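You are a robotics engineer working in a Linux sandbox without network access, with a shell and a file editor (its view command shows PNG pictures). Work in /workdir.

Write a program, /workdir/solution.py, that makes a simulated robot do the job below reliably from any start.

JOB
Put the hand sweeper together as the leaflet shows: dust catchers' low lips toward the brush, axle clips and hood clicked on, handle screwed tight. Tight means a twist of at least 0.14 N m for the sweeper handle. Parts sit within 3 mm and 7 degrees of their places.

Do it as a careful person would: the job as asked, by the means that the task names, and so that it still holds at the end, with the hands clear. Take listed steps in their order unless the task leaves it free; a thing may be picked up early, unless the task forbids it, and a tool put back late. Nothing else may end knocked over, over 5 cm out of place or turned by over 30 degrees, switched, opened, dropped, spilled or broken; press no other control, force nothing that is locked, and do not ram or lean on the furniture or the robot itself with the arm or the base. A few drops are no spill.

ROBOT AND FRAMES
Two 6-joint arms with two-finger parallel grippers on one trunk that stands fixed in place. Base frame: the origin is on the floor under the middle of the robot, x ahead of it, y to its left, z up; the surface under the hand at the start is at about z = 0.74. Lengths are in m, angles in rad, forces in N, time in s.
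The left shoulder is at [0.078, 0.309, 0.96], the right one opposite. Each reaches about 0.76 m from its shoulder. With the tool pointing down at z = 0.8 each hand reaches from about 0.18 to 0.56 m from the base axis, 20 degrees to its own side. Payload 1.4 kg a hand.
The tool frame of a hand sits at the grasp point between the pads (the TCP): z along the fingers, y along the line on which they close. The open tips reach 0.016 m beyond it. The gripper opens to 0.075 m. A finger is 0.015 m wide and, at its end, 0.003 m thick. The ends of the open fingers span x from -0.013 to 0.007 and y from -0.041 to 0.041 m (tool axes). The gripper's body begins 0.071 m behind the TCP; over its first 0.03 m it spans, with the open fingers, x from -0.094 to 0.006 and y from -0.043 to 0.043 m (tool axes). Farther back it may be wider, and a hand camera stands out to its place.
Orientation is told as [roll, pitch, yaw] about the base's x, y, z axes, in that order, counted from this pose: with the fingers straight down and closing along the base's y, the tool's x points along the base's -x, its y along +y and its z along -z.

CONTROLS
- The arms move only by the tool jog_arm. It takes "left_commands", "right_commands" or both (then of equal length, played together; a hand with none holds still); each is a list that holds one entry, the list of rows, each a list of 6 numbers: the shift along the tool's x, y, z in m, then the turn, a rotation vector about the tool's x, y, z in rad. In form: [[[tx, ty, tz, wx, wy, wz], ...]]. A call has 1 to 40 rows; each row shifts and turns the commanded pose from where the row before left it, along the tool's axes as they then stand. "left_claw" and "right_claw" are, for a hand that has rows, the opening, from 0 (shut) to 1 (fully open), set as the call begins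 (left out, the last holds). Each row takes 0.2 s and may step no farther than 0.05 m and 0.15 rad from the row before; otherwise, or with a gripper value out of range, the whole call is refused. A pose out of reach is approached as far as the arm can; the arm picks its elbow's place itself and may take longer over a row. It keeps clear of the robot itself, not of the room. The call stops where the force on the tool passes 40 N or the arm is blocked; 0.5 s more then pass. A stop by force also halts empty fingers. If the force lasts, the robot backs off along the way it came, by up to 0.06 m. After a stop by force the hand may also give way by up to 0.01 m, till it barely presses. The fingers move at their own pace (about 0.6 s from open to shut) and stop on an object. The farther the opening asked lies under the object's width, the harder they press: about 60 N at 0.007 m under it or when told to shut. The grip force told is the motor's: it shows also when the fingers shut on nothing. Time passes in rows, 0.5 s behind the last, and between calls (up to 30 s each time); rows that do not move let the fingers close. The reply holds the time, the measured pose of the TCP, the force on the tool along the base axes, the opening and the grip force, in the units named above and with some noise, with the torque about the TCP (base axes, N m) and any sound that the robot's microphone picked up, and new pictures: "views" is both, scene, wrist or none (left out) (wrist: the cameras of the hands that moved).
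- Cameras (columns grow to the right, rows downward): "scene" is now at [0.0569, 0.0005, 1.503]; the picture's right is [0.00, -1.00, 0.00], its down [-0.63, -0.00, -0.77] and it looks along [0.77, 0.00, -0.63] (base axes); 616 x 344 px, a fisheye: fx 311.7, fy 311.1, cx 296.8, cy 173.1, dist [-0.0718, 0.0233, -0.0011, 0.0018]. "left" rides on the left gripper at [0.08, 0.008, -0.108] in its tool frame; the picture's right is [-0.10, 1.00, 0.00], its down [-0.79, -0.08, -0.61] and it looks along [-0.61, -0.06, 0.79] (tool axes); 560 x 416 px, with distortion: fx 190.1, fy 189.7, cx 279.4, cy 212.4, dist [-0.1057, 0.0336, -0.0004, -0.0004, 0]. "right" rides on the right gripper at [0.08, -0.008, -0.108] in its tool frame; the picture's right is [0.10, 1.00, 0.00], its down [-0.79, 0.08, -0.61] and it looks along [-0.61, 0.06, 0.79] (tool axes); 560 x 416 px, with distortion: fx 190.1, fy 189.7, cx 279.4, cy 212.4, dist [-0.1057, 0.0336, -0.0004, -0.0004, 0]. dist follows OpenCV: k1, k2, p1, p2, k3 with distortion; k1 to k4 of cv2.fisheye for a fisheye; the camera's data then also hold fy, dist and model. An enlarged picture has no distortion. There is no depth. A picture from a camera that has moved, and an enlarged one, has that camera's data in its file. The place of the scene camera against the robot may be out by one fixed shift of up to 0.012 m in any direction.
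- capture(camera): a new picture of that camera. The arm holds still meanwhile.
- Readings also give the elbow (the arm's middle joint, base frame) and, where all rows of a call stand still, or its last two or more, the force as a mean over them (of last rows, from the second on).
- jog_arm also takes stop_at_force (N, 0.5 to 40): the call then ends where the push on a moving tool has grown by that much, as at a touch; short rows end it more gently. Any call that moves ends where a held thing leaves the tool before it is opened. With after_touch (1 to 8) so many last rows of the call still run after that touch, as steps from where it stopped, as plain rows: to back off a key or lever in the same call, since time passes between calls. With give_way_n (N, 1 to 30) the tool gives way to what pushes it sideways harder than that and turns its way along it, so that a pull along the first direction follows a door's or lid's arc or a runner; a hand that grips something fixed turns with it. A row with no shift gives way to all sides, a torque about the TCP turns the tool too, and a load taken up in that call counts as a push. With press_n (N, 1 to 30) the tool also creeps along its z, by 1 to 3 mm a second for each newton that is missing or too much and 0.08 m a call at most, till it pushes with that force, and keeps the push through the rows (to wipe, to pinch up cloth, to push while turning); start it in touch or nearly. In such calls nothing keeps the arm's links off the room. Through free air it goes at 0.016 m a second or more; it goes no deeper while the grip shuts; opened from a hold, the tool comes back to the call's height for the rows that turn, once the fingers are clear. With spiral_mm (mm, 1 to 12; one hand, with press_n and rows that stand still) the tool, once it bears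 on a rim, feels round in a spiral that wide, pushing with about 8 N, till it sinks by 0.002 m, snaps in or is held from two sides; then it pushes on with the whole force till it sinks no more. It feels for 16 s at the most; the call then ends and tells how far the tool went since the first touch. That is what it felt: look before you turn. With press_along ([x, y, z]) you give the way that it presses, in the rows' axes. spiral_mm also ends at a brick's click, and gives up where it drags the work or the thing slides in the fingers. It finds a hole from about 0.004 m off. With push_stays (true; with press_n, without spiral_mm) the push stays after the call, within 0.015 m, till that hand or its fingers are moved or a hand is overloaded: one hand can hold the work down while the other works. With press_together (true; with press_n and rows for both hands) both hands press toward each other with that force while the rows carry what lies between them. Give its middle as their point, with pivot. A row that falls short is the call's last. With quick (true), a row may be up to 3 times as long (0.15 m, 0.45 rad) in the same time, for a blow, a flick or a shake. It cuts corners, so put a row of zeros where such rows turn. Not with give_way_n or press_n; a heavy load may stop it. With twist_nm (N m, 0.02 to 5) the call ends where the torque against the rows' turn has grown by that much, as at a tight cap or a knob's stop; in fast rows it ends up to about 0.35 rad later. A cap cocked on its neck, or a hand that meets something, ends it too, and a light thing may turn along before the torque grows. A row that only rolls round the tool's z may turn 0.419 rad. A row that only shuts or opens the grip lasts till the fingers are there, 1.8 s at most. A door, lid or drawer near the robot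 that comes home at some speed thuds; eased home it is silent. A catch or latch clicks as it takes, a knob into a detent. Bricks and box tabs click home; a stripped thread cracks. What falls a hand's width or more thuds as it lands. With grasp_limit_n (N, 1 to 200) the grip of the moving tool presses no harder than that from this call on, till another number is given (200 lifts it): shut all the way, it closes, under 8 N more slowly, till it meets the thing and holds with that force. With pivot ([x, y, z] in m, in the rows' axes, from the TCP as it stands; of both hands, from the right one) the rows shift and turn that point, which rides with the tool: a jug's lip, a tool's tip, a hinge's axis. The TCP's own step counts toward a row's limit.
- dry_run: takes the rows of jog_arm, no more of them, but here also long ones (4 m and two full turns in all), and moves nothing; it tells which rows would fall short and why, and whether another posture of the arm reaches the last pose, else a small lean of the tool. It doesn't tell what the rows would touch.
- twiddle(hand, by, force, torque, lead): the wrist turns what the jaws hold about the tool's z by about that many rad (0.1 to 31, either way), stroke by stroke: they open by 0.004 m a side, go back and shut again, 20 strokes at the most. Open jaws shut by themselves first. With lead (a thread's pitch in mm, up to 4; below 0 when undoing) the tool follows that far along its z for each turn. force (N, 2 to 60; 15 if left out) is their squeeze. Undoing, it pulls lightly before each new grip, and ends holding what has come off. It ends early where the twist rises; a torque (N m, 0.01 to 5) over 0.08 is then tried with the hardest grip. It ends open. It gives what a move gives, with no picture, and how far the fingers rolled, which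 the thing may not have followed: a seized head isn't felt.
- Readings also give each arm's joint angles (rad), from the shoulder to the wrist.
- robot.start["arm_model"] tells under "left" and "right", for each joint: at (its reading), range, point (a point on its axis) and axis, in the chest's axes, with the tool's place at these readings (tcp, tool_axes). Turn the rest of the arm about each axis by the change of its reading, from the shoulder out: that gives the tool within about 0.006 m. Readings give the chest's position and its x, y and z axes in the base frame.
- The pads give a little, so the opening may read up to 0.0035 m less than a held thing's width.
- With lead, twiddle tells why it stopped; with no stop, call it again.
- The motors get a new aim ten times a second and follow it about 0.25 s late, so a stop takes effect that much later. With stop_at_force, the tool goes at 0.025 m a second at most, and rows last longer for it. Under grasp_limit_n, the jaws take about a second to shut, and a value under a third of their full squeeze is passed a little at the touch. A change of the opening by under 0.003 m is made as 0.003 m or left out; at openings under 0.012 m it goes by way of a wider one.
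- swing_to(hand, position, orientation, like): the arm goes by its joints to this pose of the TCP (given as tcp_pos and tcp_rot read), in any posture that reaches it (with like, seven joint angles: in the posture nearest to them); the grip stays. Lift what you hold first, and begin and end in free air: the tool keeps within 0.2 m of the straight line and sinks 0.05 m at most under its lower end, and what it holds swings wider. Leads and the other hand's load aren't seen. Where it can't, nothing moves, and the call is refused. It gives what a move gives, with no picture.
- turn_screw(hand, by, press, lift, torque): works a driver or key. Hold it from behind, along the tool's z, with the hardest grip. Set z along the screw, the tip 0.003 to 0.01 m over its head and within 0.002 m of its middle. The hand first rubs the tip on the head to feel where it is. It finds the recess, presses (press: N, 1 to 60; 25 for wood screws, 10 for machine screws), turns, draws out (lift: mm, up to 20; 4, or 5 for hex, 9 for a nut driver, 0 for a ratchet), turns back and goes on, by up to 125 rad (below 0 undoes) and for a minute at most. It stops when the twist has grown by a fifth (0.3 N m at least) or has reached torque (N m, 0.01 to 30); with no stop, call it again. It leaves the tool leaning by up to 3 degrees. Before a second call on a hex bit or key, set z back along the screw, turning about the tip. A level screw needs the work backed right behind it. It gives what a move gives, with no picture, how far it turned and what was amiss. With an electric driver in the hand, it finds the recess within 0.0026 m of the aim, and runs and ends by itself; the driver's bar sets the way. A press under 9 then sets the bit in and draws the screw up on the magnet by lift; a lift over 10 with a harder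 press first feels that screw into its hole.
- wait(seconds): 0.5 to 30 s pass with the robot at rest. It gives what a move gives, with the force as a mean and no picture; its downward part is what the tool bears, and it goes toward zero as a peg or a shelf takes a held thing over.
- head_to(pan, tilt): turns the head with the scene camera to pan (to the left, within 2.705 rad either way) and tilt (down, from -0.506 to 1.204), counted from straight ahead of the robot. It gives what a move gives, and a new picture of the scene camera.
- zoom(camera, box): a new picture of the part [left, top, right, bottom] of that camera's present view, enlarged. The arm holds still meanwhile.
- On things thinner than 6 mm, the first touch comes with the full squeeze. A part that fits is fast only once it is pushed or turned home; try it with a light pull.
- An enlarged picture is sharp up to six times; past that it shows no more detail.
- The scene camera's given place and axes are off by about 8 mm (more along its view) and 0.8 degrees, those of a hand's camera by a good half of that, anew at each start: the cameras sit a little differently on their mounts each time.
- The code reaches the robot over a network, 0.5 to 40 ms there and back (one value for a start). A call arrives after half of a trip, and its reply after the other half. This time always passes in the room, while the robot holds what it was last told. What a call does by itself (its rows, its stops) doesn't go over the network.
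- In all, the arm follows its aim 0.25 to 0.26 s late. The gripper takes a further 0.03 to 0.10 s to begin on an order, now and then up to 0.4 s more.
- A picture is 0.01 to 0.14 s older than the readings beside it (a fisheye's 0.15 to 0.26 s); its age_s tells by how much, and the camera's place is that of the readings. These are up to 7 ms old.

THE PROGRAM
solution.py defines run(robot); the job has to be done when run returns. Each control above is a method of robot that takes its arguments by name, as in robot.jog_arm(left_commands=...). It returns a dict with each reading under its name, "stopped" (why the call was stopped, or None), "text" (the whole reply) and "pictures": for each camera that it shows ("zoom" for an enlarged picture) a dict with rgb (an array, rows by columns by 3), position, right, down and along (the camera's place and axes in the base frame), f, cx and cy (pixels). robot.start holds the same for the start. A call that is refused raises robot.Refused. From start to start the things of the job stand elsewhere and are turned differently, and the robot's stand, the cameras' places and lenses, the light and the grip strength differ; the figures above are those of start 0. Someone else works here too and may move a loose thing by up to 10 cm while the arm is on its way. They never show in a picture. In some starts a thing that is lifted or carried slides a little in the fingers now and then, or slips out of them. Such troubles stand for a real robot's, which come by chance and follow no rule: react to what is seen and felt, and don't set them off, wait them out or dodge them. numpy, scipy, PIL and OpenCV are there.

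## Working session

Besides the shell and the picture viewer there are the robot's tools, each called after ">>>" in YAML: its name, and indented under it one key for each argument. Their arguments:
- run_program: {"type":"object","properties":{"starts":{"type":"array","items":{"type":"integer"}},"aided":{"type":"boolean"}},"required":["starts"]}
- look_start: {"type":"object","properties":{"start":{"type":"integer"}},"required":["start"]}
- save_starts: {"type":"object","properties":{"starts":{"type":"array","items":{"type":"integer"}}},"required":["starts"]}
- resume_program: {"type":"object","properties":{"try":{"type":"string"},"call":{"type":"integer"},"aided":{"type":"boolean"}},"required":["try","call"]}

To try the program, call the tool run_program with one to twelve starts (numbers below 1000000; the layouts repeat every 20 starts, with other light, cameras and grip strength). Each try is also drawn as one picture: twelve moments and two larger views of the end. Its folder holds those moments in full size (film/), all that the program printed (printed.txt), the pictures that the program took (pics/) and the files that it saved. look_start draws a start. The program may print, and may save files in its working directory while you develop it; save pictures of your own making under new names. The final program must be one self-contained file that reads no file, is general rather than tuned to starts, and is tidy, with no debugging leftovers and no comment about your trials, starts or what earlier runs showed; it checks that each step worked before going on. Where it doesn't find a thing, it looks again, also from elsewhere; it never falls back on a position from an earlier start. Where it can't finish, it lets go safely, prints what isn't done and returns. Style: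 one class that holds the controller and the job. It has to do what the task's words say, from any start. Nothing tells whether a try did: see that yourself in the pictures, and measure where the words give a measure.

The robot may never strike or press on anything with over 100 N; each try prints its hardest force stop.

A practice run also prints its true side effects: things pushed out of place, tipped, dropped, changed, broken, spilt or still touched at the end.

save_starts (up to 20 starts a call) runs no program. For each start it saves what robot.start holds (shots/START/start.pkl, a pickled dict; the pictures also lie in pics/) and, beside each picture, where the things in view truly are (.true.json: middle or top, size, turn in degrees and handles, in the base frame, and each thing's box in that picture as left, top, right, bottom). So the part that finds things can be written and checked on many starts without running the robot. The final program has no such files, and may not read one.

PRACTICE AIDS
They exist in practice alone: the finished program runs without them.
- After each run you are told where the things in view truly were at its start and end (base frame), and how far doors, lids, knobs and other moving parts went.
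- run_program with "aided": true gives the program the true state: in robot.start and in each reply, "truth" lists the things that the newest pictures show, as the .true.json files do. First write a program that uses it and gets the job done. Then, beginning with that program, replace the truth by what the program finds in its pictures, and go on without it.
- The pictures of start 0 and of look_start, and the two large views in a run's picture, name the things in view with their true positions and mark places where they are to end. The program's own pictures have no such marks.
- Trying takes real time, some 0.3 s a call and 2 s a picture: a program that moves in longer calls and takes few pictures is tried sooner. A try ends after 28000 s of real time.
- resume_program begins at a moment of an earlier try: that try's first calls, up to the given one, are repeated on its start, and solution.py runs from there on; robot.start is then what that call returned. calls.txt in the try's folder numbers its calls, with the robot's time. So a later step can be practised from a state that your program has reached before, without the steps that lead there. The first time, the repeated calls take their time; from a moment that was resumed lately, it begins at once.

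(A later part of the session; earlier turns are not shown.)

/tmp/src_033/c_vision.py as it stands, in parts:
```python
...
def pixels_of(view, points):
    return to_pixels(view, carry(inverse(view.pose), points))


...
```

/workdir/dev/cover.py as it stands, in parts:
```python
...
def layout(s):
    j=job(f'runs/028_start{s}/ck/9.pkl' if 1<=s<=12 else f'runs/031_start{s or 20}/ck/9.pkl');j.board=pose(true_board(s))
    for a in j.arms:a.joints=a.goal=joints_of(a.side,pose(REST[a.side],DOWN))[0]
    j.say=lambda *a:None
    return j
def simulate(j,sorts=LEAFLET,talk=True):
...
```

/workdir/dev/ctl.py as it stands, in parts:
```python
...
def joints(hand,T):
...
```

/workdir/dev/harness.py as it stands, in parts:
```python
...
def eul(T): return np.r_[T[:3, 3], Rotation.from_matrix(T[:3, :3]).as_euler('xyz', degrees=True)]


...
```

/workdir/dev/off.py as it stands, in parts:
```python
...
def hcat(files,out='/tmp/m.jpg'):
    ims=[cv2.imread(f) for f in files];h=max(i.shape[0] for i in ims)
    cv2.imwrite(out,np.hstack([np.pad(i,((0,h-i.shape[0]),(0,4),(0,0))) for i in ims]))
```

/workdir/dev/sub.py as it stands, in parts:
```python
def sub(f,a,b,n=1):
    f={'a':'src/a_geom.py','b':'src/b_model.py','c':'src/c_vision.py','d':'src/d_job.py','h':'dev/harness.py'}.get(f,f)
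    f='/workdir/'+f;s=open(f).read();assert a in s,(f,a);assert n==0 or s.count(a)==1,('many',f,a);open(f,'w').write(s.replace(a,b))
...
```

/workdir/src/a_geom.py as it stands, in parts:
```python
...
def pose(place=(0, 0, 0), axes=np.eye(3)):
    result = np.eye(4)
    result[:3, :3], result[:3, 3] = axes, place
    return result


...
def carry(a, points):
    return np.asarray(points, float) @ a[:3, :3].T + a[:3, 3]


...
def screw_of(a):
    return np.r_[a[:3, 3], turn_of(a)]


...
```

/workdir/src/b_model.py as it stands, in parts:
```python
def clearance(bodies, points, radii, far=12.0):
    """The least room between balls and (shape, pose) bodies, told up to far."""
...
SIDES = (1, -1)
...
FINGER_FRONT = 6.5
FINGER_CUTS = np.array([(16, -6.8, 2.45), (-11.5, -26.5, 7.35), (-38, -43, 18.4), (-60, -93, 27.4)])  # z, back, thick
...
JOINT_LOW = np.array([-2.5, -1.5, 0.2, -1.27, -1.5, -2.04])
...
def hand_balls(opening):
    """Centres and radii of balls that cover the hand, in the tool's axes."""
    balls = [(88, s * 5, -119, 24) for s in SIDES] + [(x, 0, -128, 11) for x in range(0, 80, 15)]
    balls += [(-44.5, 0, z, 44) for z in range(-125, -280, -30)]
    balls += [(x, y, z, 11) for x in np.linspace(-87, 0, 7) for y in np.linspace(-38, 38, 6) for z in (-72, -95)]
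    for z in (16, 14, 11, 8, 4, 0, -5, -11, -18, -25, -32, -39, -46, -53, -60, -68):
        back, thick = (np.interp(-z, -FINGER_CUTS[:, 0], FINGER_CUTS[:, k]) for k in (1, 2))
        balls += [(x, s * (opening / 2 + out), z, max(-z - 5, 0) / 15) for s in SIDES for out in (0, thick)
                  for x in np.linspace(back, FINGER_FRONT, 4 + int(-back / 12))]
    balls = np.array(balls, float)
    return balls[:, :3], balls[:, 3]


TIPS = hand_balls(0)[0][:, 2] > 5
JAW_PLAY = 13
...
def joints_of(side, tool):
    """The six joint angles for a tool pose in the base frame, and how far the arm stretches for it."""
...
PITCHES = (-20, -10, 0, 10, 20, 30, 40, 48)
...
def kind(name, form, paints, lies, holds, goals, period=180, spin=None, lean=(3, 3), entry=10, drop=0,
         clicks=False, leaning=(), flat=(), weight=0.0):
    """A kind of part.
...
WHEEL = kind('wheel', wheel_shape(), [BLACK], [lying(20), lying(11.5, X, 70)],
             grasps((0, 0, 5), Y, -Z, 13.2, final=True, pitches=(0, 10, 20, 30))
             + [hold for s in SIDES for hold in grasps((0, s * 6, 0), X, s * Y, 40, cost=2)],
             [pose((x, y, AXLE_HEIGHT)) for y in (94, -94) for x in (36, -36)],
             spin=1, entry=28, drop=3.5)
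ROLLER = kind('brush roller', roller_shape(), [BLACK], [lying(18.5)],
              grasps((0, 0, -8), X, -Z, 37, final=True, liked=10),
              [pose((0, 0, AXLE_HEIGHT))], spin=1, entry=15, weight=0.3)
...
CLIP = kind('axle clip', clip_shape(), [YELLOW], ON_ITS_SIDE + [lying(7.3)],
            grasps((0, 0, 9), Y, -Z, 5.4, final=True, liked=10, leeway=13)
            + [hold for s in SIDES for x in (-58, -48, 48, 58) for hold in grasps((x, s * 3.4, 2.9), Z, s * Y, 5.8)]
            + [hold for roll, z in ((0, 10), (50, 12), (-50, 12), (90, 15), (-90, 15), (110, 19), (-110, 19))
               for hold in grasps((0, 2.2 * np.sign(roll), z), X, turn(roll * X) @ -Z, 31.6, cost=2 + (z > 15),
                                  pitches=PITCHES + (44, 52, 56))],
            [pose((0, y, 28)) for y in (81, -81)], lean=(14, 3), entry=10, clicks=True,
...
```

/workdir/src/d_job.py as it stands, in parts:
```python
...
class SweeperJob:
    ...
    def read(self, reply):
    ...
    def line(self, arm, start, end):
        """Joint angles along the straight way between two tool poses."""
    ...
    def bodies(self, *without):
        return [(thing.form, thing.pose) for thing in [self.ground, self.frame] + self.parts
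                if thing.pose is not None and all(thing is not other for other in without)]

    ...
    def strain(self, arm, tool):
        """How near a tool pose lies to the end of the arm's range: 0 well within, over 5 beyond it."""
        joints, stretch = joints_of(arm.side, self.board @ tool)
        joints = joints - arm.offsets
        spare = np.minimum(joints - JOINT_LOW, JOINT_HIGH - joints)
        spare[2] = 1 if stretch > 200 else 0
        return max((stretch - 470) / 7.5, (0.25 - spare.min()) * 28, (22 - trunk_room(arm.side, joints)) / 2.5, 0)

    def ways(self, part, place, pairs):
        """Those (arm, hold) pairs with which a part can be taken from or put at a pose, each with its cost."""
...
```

```bash
cd /workdir; cat dev/harness.py dev/off.py dev/sub.py dev/cover.py dev/lg.sh dev/sum.sh dev/go.sh dev/t2.py
```

```text
# ================= development harness
import os, pickle, sys, time
np.set_printoptions(precision=2, suppress=True, linewidth=200)
KINDS = {k.name: k for k in (WHEEL, ROLLER, CLIP, CATCHER, COMB, HOOD, HANDLE)}


def draw(view, bodies, others=(), sc=1, spacing=4, im=None, col=(0, 255, 0)):
    if im is None:
        im = (255 * (view.rgb / 255) ** .7).astype(np.uint8)
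        im = np.ascontiguousarray(cv2.resize(im, None, fx=sc, fy=sc, interpolation=cv2.INTER_CUBIC)[:, :, ::-1])
    if bodies:
        s = edge_samples(view, bodies, list(others), spacing, most=6000)
        for u in s.pixels: cv2.circle(im, tuple(((u + .5) * sc * 16 - 8).astype(int)), 8, col, -1, cv2.LINE_8, 4)
    return im


class Counted:
    KNOWN = None
    def __init__(s, robot, n=0):
        s._r, s.n, s.start, s.Refused, s.t, s.trace = robot, n, robot.start, robot.Refused, 0, []
        s.truth = robot.start.get('truth')
    def __getattr__(s, name):
        def call(**kw):
            s.n += 1
            r = getattr(s._r, name)(**kw)
            s.t = r.get('time_s', s.t)
            s.truth = r.get('truth') or s.truth
            s.last = r
            odd = {k: v for k, v in r.items() if v and k not in ('text', 'pictures', 'truth', 'time_s') and not k.startswith(('left_', 'right_', 'chest', 'head')) and 'joints allow' not in k and not k.startswith(('stops so', 'stopped in'))}; odd.pop('stops so far', 0)
            extra = [l for l in r.get('text', '').split('\n') if l.strip() and not l.startswith(('left', 'right', 'chest', 'head', 'time_s', 'heard'))]
            extra = [l for l in extra if not l.startswith(('mean', 'stopped', 'stops so'))]; extra = [l for l in extra if 'stops so far' not in l]
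            if extra and name not in ('zoom', 'capture', 'head_to'): print(f'      #{s.n} {name} TEXT', extra, file=LOG)
            if odd: print(f'      #{s.n} {name}', odd, file=LOG)
            return r
        return call


class Saver(pickle.Pickler):
    def persistent_id(s, o):
        for k in KINDS.values():
            if o is k: return ('kind', k.name)
            if o is k.form: return ('form', k.name)
            if type(o) is SimpleNamespace and hasattr(o, 'way') and any(h is o for h in k.holds):
                for i, h in enumerate(k.holds):
                    if h is o: return ('hold', k.name, i)
            if type(o) is np.ndarray and o.shape == (4, 4):
                for i, g in enumerate(k.goals):
                    if g is o: return ('goal', k.name, i)


class Loader(pickle.Unpickler):
    def persistent_load(s, p):
        k = KINDS[p[1]]
        return k if p[0] == 'kind' else k.form if p[0] == 'form' else k.holds[p[2]] if p[0] == 'hold' else k.goals[p[2]]


def eul(T): return np.r_[T[:3, 3], Rotation.from_matrix(T[:3, :3]).as_euler('xyz', degrees=True)]


class GiveUp(Exception): pass


class Dev(SweeperJob):
    pending = None
    def __init__(s, robot, resume=None):
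        os.makedirs('ov', exist_ok=True); os.makedirs('ck', exist_ok=True)
        if resume:
            s.__dict__.update(Loader(open(resume, 'rb')).load())
            s.ground.form, s.frame.form = board_shape(), frame_shape()
            for a in s.arms: a.__dict__.setdefault('push', 0); a.__dict__.setdefault('unsure', False); a.__dict__.setdefault('unseen', 0); a.__dict__.setdefault('astray', False)
            for p in s.parts: p.failed = collections.Counter()
            for a in s.arms:
                a.__dict__.setdefault('play', 0)
                if hasattr(a, 'hold'): a.hold.__dict__.setdefault('onward', [])
            s.robot = Counted(robot, int(os.path.basename(resume)[:-4]))
        else:
            super().__init__(Counted(robot))
            for a in s.arms: a.lens.rgb = None
    def say(s, *a): print(f'#{s.robot.n} t{s.robot.t:.0f}', *a, file=LOG, flush=True)
    def checkpoint(s, tag=''):
        s.flush()
        Saver(open(f'ck/{s.robot.n}.pkl', 'wb')).dump({k: v for k, v in s.__dict__.items() if k not in ('robot', 'pending')})
        s.say('== checkpoint', tag)
    def flush(s):
        if s.pending:
            n, v = s.pending; s.pending = None
            B = s.bodies(); H = s.hands()
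            im = draw(v, B[:2], B[2:] + H, sc=1.3, spacing=7)
            im = draw(v, B[2:], B[:2] + H, sc=1.3, im=im, col=(255, 0, 255))
            im = draw(v, H, B, sc=1.3, im=im, col=(255, 255, 0), spacing=7)
            cv2.putText(im, str(n), (4, 18), 0, .6, (255, 255, 255), 2)
            cv2.imwrite(f'ov/{n:04d}.jpg', im, [1, 88])
            pickle.dump(dict(view=SimpleNamespace(**{**vars(v), 'hidden_by': [], 'rgb': cv2.imencode('.jpg', v.rgb.astype(np.uint8), [1, 97])[1]}), hands=[(a.opening, s.where(a)) for a in s.arms], frame=s.frame.pose,
                             parts=[(p.kind.name, p.pose) for p in s.parts]), open(f'ov/{n:04d}.pkl', 'wb'))
    def picture(s, *a, **k):
        if sys._getframe(1).f_code.co_name == 'look' and len(a) == 1: return super().picture(*a, **k)
        s.flush(); v = super().picture(*a, **k); s.pending = (s.robot.n, v); return v
    def send(s, arm, aims, opening=None, **k):
        s.flush()
        try: super().send(arm, aims, opening, **k)
        finally:
            s.robot.trace.append((s.robot.n, arm.side, len(aims), arm.goal, arm.joints, arm.lead, arm.lags, joints_of(arm.side, arm.aim)[0], arm.force, arm.opening, s.robot.last.get(arm.side + '_wrist_torque')))
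            if VERBOSE > 1: s.say('   send', arm.side, len(aims), 'op', round(arm.opening, 1), 'miss', gap(tool_of(arm.side, arm.goal), tool_of(arm.side, arm.joints)), 'F', arm.force)
    def find_mount(s, arm):
        f = super().find_mount(arm); s.pending = None
        s.say('mount', arm.side, round(f.share, 2), f.count, screw_of(inverse(arm.told_mount) @ arm.mount))
    def look(s, arm, *a, **k):
        FITS.clear(); b = s.where(arm); v = super().look(arm, *a, **k)
        if VERBOSE: s.say(' look' if v.sure else ' look UNSURE', arm.side, FITS, 'at', s.where(arm)[:3, 3], 'surprise', gap(b, s.where(arm)))
        return v
    def refit(s, view, part, *a):
        FITS.clear(); b = part.pose; r = super().refit(view, part, *a)
        if VERBOSE: s.say('  refit', part.kind.name, FITS, eul(part.pose), 'by', gap(b, part.pose))
        return r
    def find_again(s, view, part):
        FITS.clear(); b = part.pose
        try: super().find_again(view, part)
        finally: s.say('  find', part.kind.name, FITS, None if part.pose is None else eul(part.pose))
    def refit_frame(s, view):
        super().refit_frame(view)
        if VERBOSE: s.say('  frame', eul(s.frame.pose))
    def refit_load(s, view, arm, *a):
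        FITS.clear(); b = arm.load.pose; r = super().refit_load(view, arm, *a)
        if VERBOSE: s.say('  load', FITS, 'in frame', eul(inverse(s.frame.pose) @ arm.load.pose), 'by', gap(b, arm.load.pose), 'op', round(arm.opening, 1))
        return r
    def pick(s, arm, part, hold):
        s.say('PICK', arm.side, part.kind.name, eul(part.pose), 'tool', eul(part.pose @ hold.tool @ pose(axes=DOWN))[3:])
        return super().pick(arm, part, hold)
    def pull(s, arm, part, hold):
        s.say('PULL', arm.side, part.kind.name, eul(part.pose), 'tool', eul(part.pose @ hold.tool @ pose(axes=DOWN))[3:], hold.stroke)
        return super().pull(arm, part, hold)
    def let_go(s, arm, *a):
        if arm.load: s.say(' LET GO at', eul(inverse(s.frame.pose) @ arm.load.pose), 'F', arm.force)
        super().let_go(arm, *a)
    def plan(s, part, goal):
        t = time.process_time(); r = super().plan(part, goal)
        s.say('plan', part.kind.name, r and (round(r.cost, 1), r.first.arm.side, r.then, eul(r.place)), 'cpu', round(time.process_time() - t, 1)); return r
    def recover(s):
        s.flush(); s.checkpoint('recover'); super().recover()
    def insist(s, step, *d):
        def logged(*d):
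            try: return step(*d)
            except Setback as e:
                s.say('SETBACK', e); s.setbacks = getattr(s, 'setbacks', 0) + 1
                if s.setbacks > MAXSET: raise GiveUp()
                raise
        super().insist(logged, *d); s.checkpoint(d[0].name if d and hasattr(d[0], 'name') else '')
    def spot_missing(s, views):
        lost = [p for p in s.parts if p.pose is None]; FITS.clear(); super().spot_missing(views)
        s.say('spotted', [(p.kind.name, None if p.pose is None else eul(p.pose)) for p in lost])
    def swing(s, arm, tool, yaws, pace):
        super().swing(arm, tool, yaws, pace); s.say(' swing', arm.side, yaws[0], yaws[-1], 'twist', arm.twist, 'F', arm.force, 'op', round(arm.opening, 1), s.robot.last[arm.side + '_finger_force'])
    def press(s, arm):
        s.say(' PRESS from', eul(inverse(s.frame.pose) @ arm.load.pose)); n = len(s.robot.trace)
        try: return super().press(arm)
        finally: s.say(' pressed', [t[8].round().tolist() for t in s.robot.trace[n:]], eul(inverse(s.frame.pose) @ arm.load.pose))
    def glide(s, arm, place):
        super().glide(arm, place); s.gl.append(gap(place, arm.load.pose)[:3].round(1).tolist())
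    def fit_in(s, arm, place):
        s.gl = []; b = gap(place, arm.load.pose)
        r = super().fit_in(arm, place)
        s.say(' SUNK' if r else ' CAUGHT', arm.load.kind.name, arm.side[0], round(math.degrees(math.acos(-s.where(arm)[2, 2]))), 'from', b.round(1), 'to', gap(place, arm.load.pose).round(1), 'push', arm.push, s.gl)
        return r
    def check_seat(s, arm, part):
        try: super().check_seat(arm, part)
        finally: s.say('  seat', part.kind.name, FITS[-2:])
    def grip(s, arm, part, hold, place):
        s.say(' GRIP miss', screw_of(inverse(place @ hold.tool) @ s.where(arm))); super().grip(arm, part, hold, place)
    def guarded(s, f):
        import traceback
        try: f()
        except GiveUp: print('gave up')
        except Exception: traceback.print_exc(file=LOG); print('CRASH', traceback.format_exc().split('\n')[-2][:150])
        s.finish()
    def finish(s):
        s.flush(); pickle.dump(s.robot.trace, open('trace.pkl', 'wb'))
        s.say('cpu', round(time.process_time()), 'offsets', [np.degrees(a.offsets) for a in s.arms], 'board', eul(s.board), 'lags', [(a.lags * 1e3).round().tolist() for a in s.arms])


FITS = []
LOG = open('log.txt', 'a')
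VERBOSE = 1
MAXSET = 6
_wide = wide_fit
_fp = fit_part
def fit_part(view, kind, place, *a):
    f = _fp(view, kind, place, *a)
    if sys._getframe(1).f_code.co_name == 'hand_over': print('      handover fit', round(f.share, 2), f.count, screw_of(inverse(place) @ f.pose), file=LOG)
    return f
def wide_fit(*a, **k):
    f = _wide(*a, **k); FITS.append((round(float(f.share), 2), f.count)); return f
# offline access to the job: exec this, then j=job('runs/..../ck/N.pkl')
import glob,os,sys,json
os.chdir('/tmp')
for f in sorted(glob.glob('/workdir/src/*.py'))+['/workdir/dev/harness.py']:exec(open(f).read())
os.chdir('/workdir');LOG=sys.stdout
def job(ck):
    os.chdir('/tmp');j=Dev(SimpleNamespace(start={},Refused=Exception),'/workdir/'+ck);os.chdir('/workdir');return j
def load_pic(f):
    from PIL import Image
    p=json.load(open(f[:-4]+'.json'));p['rgb']=np.array(Image.open(f).convert('RGB'));return p
def true_board(s):
    s%=20
    return np.array([422 if s in(3,10,12,13,15,17,19) else 522 if s in(2,18) else 472,98 if s in(7,10,11,13,15,16,19) else 148,749.])
def load_view(run,n):
    d=pickle.load(open(f'/workdir/runs/{run}/ov/{n:04d}.pkl','rb'))
    if 'view' in d:
        v=d['view'];v.rgb=cv2.imdecode(v.rgb,1).astype(np.float32)
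    else:
        k=sorted(glob.glob(f'/workdir/runs/{run}/ov/*.pkl')).index(f'/workdir/runs/{run}/ov/{n:04d}.pkl')
        f=[f for f in sorted(glob.glob(f'/workdir/runs/{run}/pics/*.png')) if int(os.path.basename(f)[:3]) not in(0,3,8,10)][k]
        v=view_of(load_pic(f));v.pose=d['pose']
    v.hidden_by=[(hand_shape(round(o,1)),T) for o,T in d['hands']]
    v.bodies=[(board_shape(),pose()),(frame_shape(),d['frame'])]+[(KINDS[k].form,T) for k,T in d['parts'] if T is not None]
    v.parts=d['parts'];v.tools=[T for o,T in d['hands']]
    return v
def matched(v,form,T,B,name,size=(600,600),pad=15):
    s=edge_samples(v,[(form,T)],B+v.hidden_by,4.0);o,st=edge_candidates(v,s,3)
    ok=((np.abs(o)<1.2)&(st>0.3)).any(1)
    px=pixels_of(v,carry(T,form.dots));lo=np.maximum(px.min(0)-pad,0).astype(int);hi=np.minimum(px.max(0)+pad,v.size).astype(int)
    sc=min(size[0]/(hi-lo)[0],size[1]/(hi-lo)[1])
    im=draw(v,[],sc=sc)
    for u,k,w in zip(s.pixels,ok,s.weight):cv2.circle(im,tuple(((u+.5)*sc*16-8).astype(int)),int(8+20*w),(0,200,0) if k else (0,0,255),-1,cv2.LINE_AA,4)
    cv2.imwrite(name,im[int(lo[1]*sc):int(hi[1]*sc),int(lo[0]*sc):int(hi[0]*sc)]);return name
def hcat(files,out='/tmp/m.jpg'):
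    ims=[cv2.imread(f) for f in files];h=max(i.shape[0] for i in ims)
    cv2.imwrite(out,np.hstack([np.pad(i,((0,h-i.shape[0]),(0,4),(0,0))) for i in ims]))
def sub(f,a,b,n=1):
    f={'a':'src/a_geom.py','b':'src/b_model.py','c':'src/c_vision.py','d':'src/d_job.py','h':'dev/harness.py'}.get(f,f)
    f='/workdir/'+f;s=open(f).read();assert a in s,(f,a);assert n==0 or s.count(a)==1,('many',f,a);open(f,'w').write(s.replace(a,b))
def cut(f,a,b,new=''):
    f='/workdir/'+{'a':'src/a_geom.py','b':'src/b_model.py','c':'src/c_vision.py','d':'src/d_job.py','h':'dev/harness.py'}.get(f,f)
    s=open(f).read();i=s.index(a);j=s.index(b,i) if b else len(s);open(f,'w').write(s[:i]+new+s[j:])
exec(open('/workdir/dev/off.py').read());exec(open('/workdir/dev/why.py').read())
def layout(s):
    j=job(f'runs/028_start{s}/ck/9.pkl' if 1<=s<=12 else f'runs/031_start{s or 20}/ck/9.pkl');j.board=pose(true_board(s))
    for a in j.arms:a.joints=a.goal=joints_of(a.side,pose(REST[a.side],DOWN))[0]
    j.say=lambda *a:None
    return j
def simulate(j,sorts=LEAFLET,talk=True):
    out=[];ok=True
    for sort in LEAFLET:
        for goal in sort.goals:
            if any(p.goal is goal for p in j.parts):continue
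            if sort not in sorts:
                p=next(p for p in j.parts if p.kind is sort and p.goal is None);p.goal=goal;p.pose=j.frame.pose@goal;continue
            txt=''
            for step in range(9):
                loose=[a.load for a in j.arms if a.load] or [p for p in j.parts if p.kind is sort and p.goal is None]
                routes=[(r,p) for p in loose[:2] for r in [j.plan(p,goal)] if r]
                if not routes:
                    txt+=' NONE';ok=False
                    if talk:
                        for p in loose:print('   no route',sort.name,eul(p.pose));why(j,p,p.pose,[(a,h) for a in j.arms for h in sort.holds],3)
                    p=loose[0];p.goal=goal;p.pose=j.frame.pose@goal
                    for a in j.arms:a.load=None
                    break
                r,p=min(routes,key=lambda x:x[0].cost);a=r.first.arm
                if r.then=='pull':
                    h=r.first.hold;txt+=f' PULL{a.side[0]}({r.cost:.0f},{eul(p.pose@h.tool@pose(axes=DOWN))[3:].round()},{h.stroke.round()})';p.pose=shifted(p.pose,.8*h.stroke)
                elif a.load is None:
                    p.pose=r.first.place;a.load=p;a.hold=r.first.hold;a.grip=inverse(a.hold.tool);p.stands=False;txt+=f' {a.side[0]}{a.hold.width:g}({r.cost:.0f})'
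                elif r.then=='pass':
                    t=r.taker.arm;t.load=p;t.hold=r.taker.hold;t.grip=inverse(t.hold.tool);a.load=None;txt+=f'>{t.side[0]}{t.hold.width:g}'
                elif r.then=='lay':p.pose=r.place;a.load=None;txt+=' lay'
                else:p.goal=goal;p.pose=j.frame.pose@goal;a.load=None;break
            else:txt+=' LOOP';ok=False
            out.append(sort.name.split()[-1][:4]+txt)
    return ok,' | '.join(out)
if __name__=='__main__' and len(sys.argv)>1 and sys.argv[1]!='lib':
    for s in eval(sys.argv[1]):
        t=time.time();j=layout(s);ok,txt=simulate(j,eval(sys.argv[2]) if len(sys.argv)>2 else LEAFLET);print(s,txt,f'{time.time()-t:.0f}s',flush=True)
#!/bin/sh
# lg.sh RUN_start [from to] [width]
awk -v a=${2:-0} -v b=${3:-99999} '{n=$1; sub("#","",n); if(n+0>=a && n+0<=b) print}' /workdir/runs/$1/log.txt | sed 's/array//g; s/np.float64//g; s/  */ /g; s/\[ /[/g' | cut -c1-${4:-170}
#!/bin/sh
for d in /workdir/runs/$1*; do echo "== $(basename $d)"; grep "SETBACK\|CAUGHT\|JIGGLE\|'stopped'\|thud\|crack\|rror\|TEXT" $d/log.txt | sed 's/array//g; s/  */ /g; s/\[ /[/g' | cut -c1-${2:-130} | head -${3:-25}; grep -v '^ \|^$' $d/printed.txt | tail -1 | cut -c1-200; done
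#!/bin/sh
# go.sh run ck : continue the job from a checkpoint
cd /workdir; cat > dev/t2.py <<F
def run(robot):
    j=Dev(robot,'/workdir/runs/$1/ck/$2.pkl');j.setbacks=0
    def f():
        ${3:-pass}
        j.assemble()
        for a in j.arms:j.park(a)
    j.guarded(f)
F
./mk.sh t2
def run(robot):
    j=Dev(robot,'/workdir/runs/018_start0/ck/264.pkl')
    try:
        for k in (WHEEL,ROLLER,CLIP,CATCHER,COMB,HOOD):
            for g in k.goals:
                if not any(p.goal is g for p in j.parts):j.fit_in(k,g);j.checkpoint(k.name)
    finally:j.finish()
```

```bash
cd /workdir; cat > /tmp/hv.py <<'E'
exec(open('/workdir/dev/off.py').read())
fs=[]
for k in (0,1):
    v,T,o=pickle.load(open(f'/workdir/runs/043_start3/hand{k}.pkl','rb'))
    sc=760/v.size[0]
    im=(255*(v.rgb/255)**.5).astype(np.uint8);im=np.ascontiguousarray(cv2.resize(im,None,fx=sc,fy=sc,interpolation=cv2.INTER_CUBIC)[:,:,::-1])
    def ln(P,c):
        u=pixels_of(v,carry(T,P))*sc
        for a,b in zip(u,np.roll(u,-1,0)):cv2.line(im,tuple(a.astype(int)),tuple(b.astype(int)),c,1,cv2.LINE_AA)
    C=[(94,-92),(108,-110.5),(75,-136),(61,-118)]
    for y in(-21+8,21+8):ln([(x,y,z) for x,z in C],(0,255,0))
    for s in SIDES:
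        ln([(FINGER_FRONT,s*o/2,16),(FINGER_CUTS[0,1],s*o/2,16),(-43,s*o/2,-38),(FINGER_FRONT,s*o/2,-38)],(255,255,0))
    cv2.imwrite(f'/tmp/h{k}.jpg',im);fs.append(f'/tmp/h{k}.jpg')
hcat(fs)
E
python3 /tmp/hv.py
```

```text
(no output)
```

View /tmp/m.jpg

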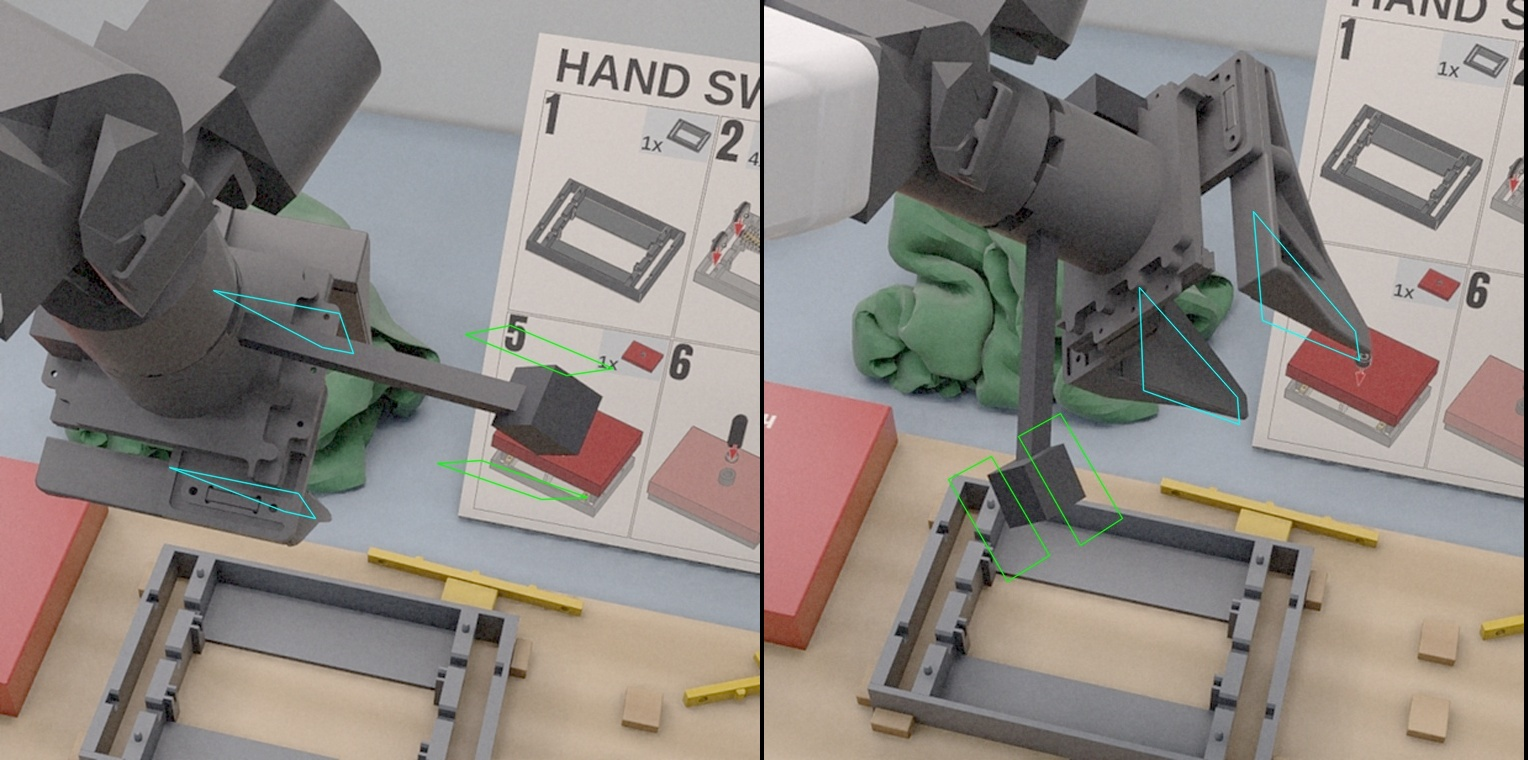

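```bash
cd /workdir; cat > /tmp/hv.py <<'E'
exec(open('/workdir/dev/off.py').read())
fs=[]
M=pose((80,8,-108),np.array([[-.1,1,0],[-.79,-.08,-.61],[-.61,-.06,.79]]).T)
for k in (0,1):
    v,T,o=pickle.load(open(f'/workdir/runs/043_start3/hand{k}.pkl','rb'))
    sc=2200/v.size[0]
    im=(255*(v.rgb/255)**.4).astype(np.uint8);im=np.ascontiguousarray(cv2.resize(im,None,fx=sc,fy=sc,interpolation=cv2.INTER_CUBIC)[:,:,::-1])
    def ln(P,c):
        u=pixels_of(v,carry(T@M,P))*sc
        for a,b in zip(u,np.roll(u,-1,0)):cv2.line(im,tuple(a.astype(int)),tuple(b.astype(int)),c,1,cv2.LINE_AA)
    h=10
    for z,c in((-1,(0,0,255)),(-21,(0,255,0))):ln([(h,h,z),(h,-h,z),(-h,-h,z),(-h,h,z)],c)
    for x in (h,-h):
        for y in (h,-h):ln([(x,y,-1),(x,y,-21)],(255,255,0))
    c=(pixels_of(v,carry(T@M,[(0,0,-10)]))[0]*sc).astype(int)
    cv2.imwrite(f'/tmp/h{k}.jpg',im[c[1]-250:c[1]+250,c[0]-280:c[0]+280]);fs.append(f'/tmp/h{k}.jpg')
hcat(fs)
E
python3 /tmp/hv.py
```

```text
(no output)
```

View /tmp/m.jpg

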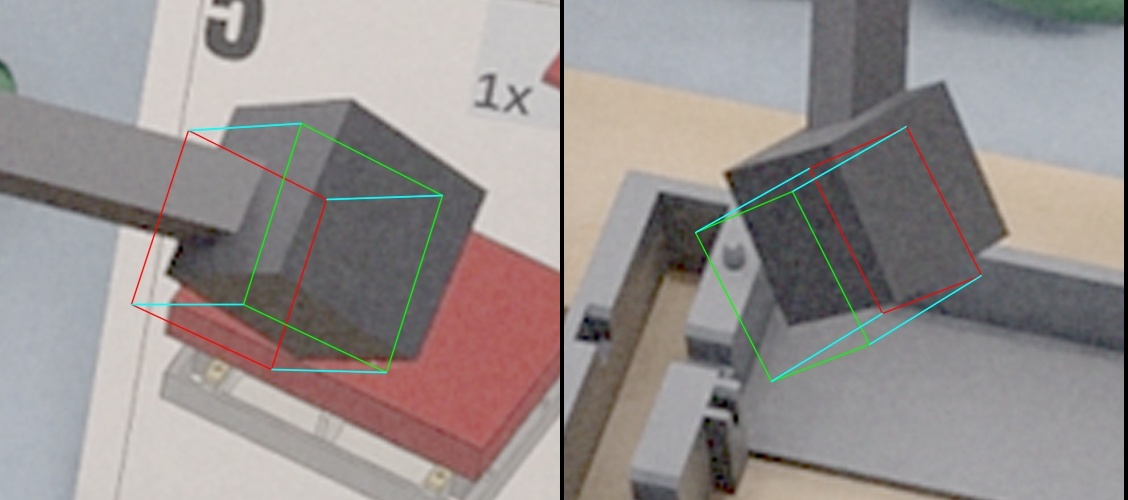

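```bash
cd /workdir; cat > /tmp/e.py <<'E'
exec(open('/workdir/dev/sub.py').read())
sub('b',"balls = [(88, s * 5, -119, 24) for s in SIDES] + [(x, 0, -128, 11) for x in range(0, 80, 15)]",
 "balls = [(86, y, -116, 15) for y in (-14, -5, 5, 14)] + [(x, 0, -122, 12) for x in range(0, 80, 15)]")
sub('b',"pitches=PITCHES + (44, 52, 56))]","pitches=PITCHES + (43, 46, 50, 53, 56))]")
sub('d',"""        spare[2] = 1 if stretch > 200 else 0
        return max((stretch - 470) / 7.5,""","""        spare[2] = 1 if stretch > 200 and joints[2] > JOINT_LOW[2] + 0.05 else 0
        return max((stretch - 470) / 8,""")
E
python3 /tmp/e.py; cat dev/why.py; timeout 550 python3 dev/cover.py "[2,8,18]" "[CLIP]"
```

```text
def why(j,part,place,pairs,top=8):
    rows=[];bodies=j.bodies(part)+[(SURROUNDINGS,pose())]
    for arm,hold in pairs:
        tool=place@hold.tool
        strain=max(j.strain(arm,shifted(tool,up*Z)) for up in (0,30))
        down=(place[:3,:3]@hold.way)[2]
        if down>-0.3:continue
        c,r=hand_balls(round(hold.width+JAW_PLAY))
        room=clearance(bodies,carry(tool,c[~TIPS]),r[~TIPS],8);tips=clearance(bodies,carry(tool,c[TIPS])+3*Z,r[TIPS],8)
        q,st=joints_of(arm.side,j.board@tool)
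        rows.append((max(strain-5,0)+max(1.5-room,0)+max(1.8-tips,0),arm.side[0],[i for i,h in enumerate(part.kind.holds) if h is hold],hold.width,'strain',round(strain,1),'room',round(room,1),'tips',round(tips,1),'st',round(st),q.round(1)))
    for r in sorted(rows,key=lambda r:r[0])[:top]:print('  ',*r[1:])
2 clip l31.6(17) lay l5.4(1) | clip PULLr(34,[-35. -30.  74.],[-30.   0.   0.]) r31.6(28) lay r5.8(12)>l5.4 25s
8 clip r31.6(26) lay l5.4(0) | clip PULLr(34,[ 45.   0. -59.],[-15. -42.   0.]) r31.6(25)>l5.4 26s
18 clip r31.6(17) lay l5.4(1) | clip r31.6(31)>l5.4 11s
```

```bash
cd /workdir; cat > /tmp/c.py <<'E'
import sys;sys.argv=['x','lib']
exec(open('/workdir/dev/cover.py').read())
PULLING_COST=200
for s in (2,8,18):
    j=layout(s);print(s,simulate(j,[CLIP]))
    j=layout(s)
    for p in j.parts:
        if p.kind in (WHEEL,ROLLER):
            g=next(g for g in p.kind.goals if not any(q.goal is g for q in j.parts));p.goal=g;p.pose=j.frame.pose@g
    for p in j.parts:
        if p.kind is CLIP and p.pose[0,3]>100:
            print(eul(p.pose))
            for w in sorted(j.ways(p,p.pose,[(a,h) for a in j.arms for h in CLIP.holds]),key=lambda w:w.cost)[:5]:
                T=p.pose@w.hold.tool
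                c,r=hand_balls(round(w.hold.width+JAW_PLAY));B=j.bodies(p)
                print('  ',round(w.cost,1),w.arm.side,w.hold.width,'hc',round(w.hold.cost,1),'pitch',round(math.degrees(math.acos(-T[2,2]))),'st',round(joints_of(w.arm.side,j.board@T)[1]),'room',round(clearance(B,carry(T,c[~TIPS]),r[~TIPS],8),1),round(clearance(B,carry(T,c[TIPS])+3*Z,r[TIPS],8),1),screw_of(w.hold.tool).round())
E
python3 /tmp/c.py
```

```text
2 (True, 'clip l31.6(17) lay l5.4(1) | clip r31.6(34) lay r5.8(12)>l5.4')
[ 149.75 -237.69    5.23  -96.49   -0.02  102.21]
   10.2 right 31.6 hc 2.4 pitch 36 st 498 room 7.0 3.9 [  0. -15.  22. -91. -91. -52.]
   12.4 right 31.6 hc 5.0 pitch 36 st 498 room 7.2 4.1 [  0. -15.  22. -91. -91. -52.]
   14.2 right 31.6 hc 4.7 pitch 34 st 506 room 8 4.2 [  0. -15.  22. -89. -89. -54.]
8 (True, 'clip r31.6(26) lay l5.4(0) | clip l31.6(35) lay r5.8(10)>l5.4')
[ 136.47 -112.56    5.2    96.44   -0.03   82.08]
   12.3 left 31.6 hc 3.3 pitch 37 st 495 room 4.9 4.6 [  0.  14.   7.  37.  37. -84.]
   15.4 left 31.6 hc 3.0 pitch 34 st 507 room 8 4.6 [  0.  14.   7.  39.  39. -84.]
18 (True, 'clip r31.6(17) lay l5.4(1) | clip r31.6(31)>l5.4')
[ 152.88 -193.14    5.25   96.55    0.07   98.34]
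   14.5 right 31.6 hc 4.7 pitch 49 st 503 room 6.0 5.9 [  0.  12.   6.  27.  27. -87.]
```

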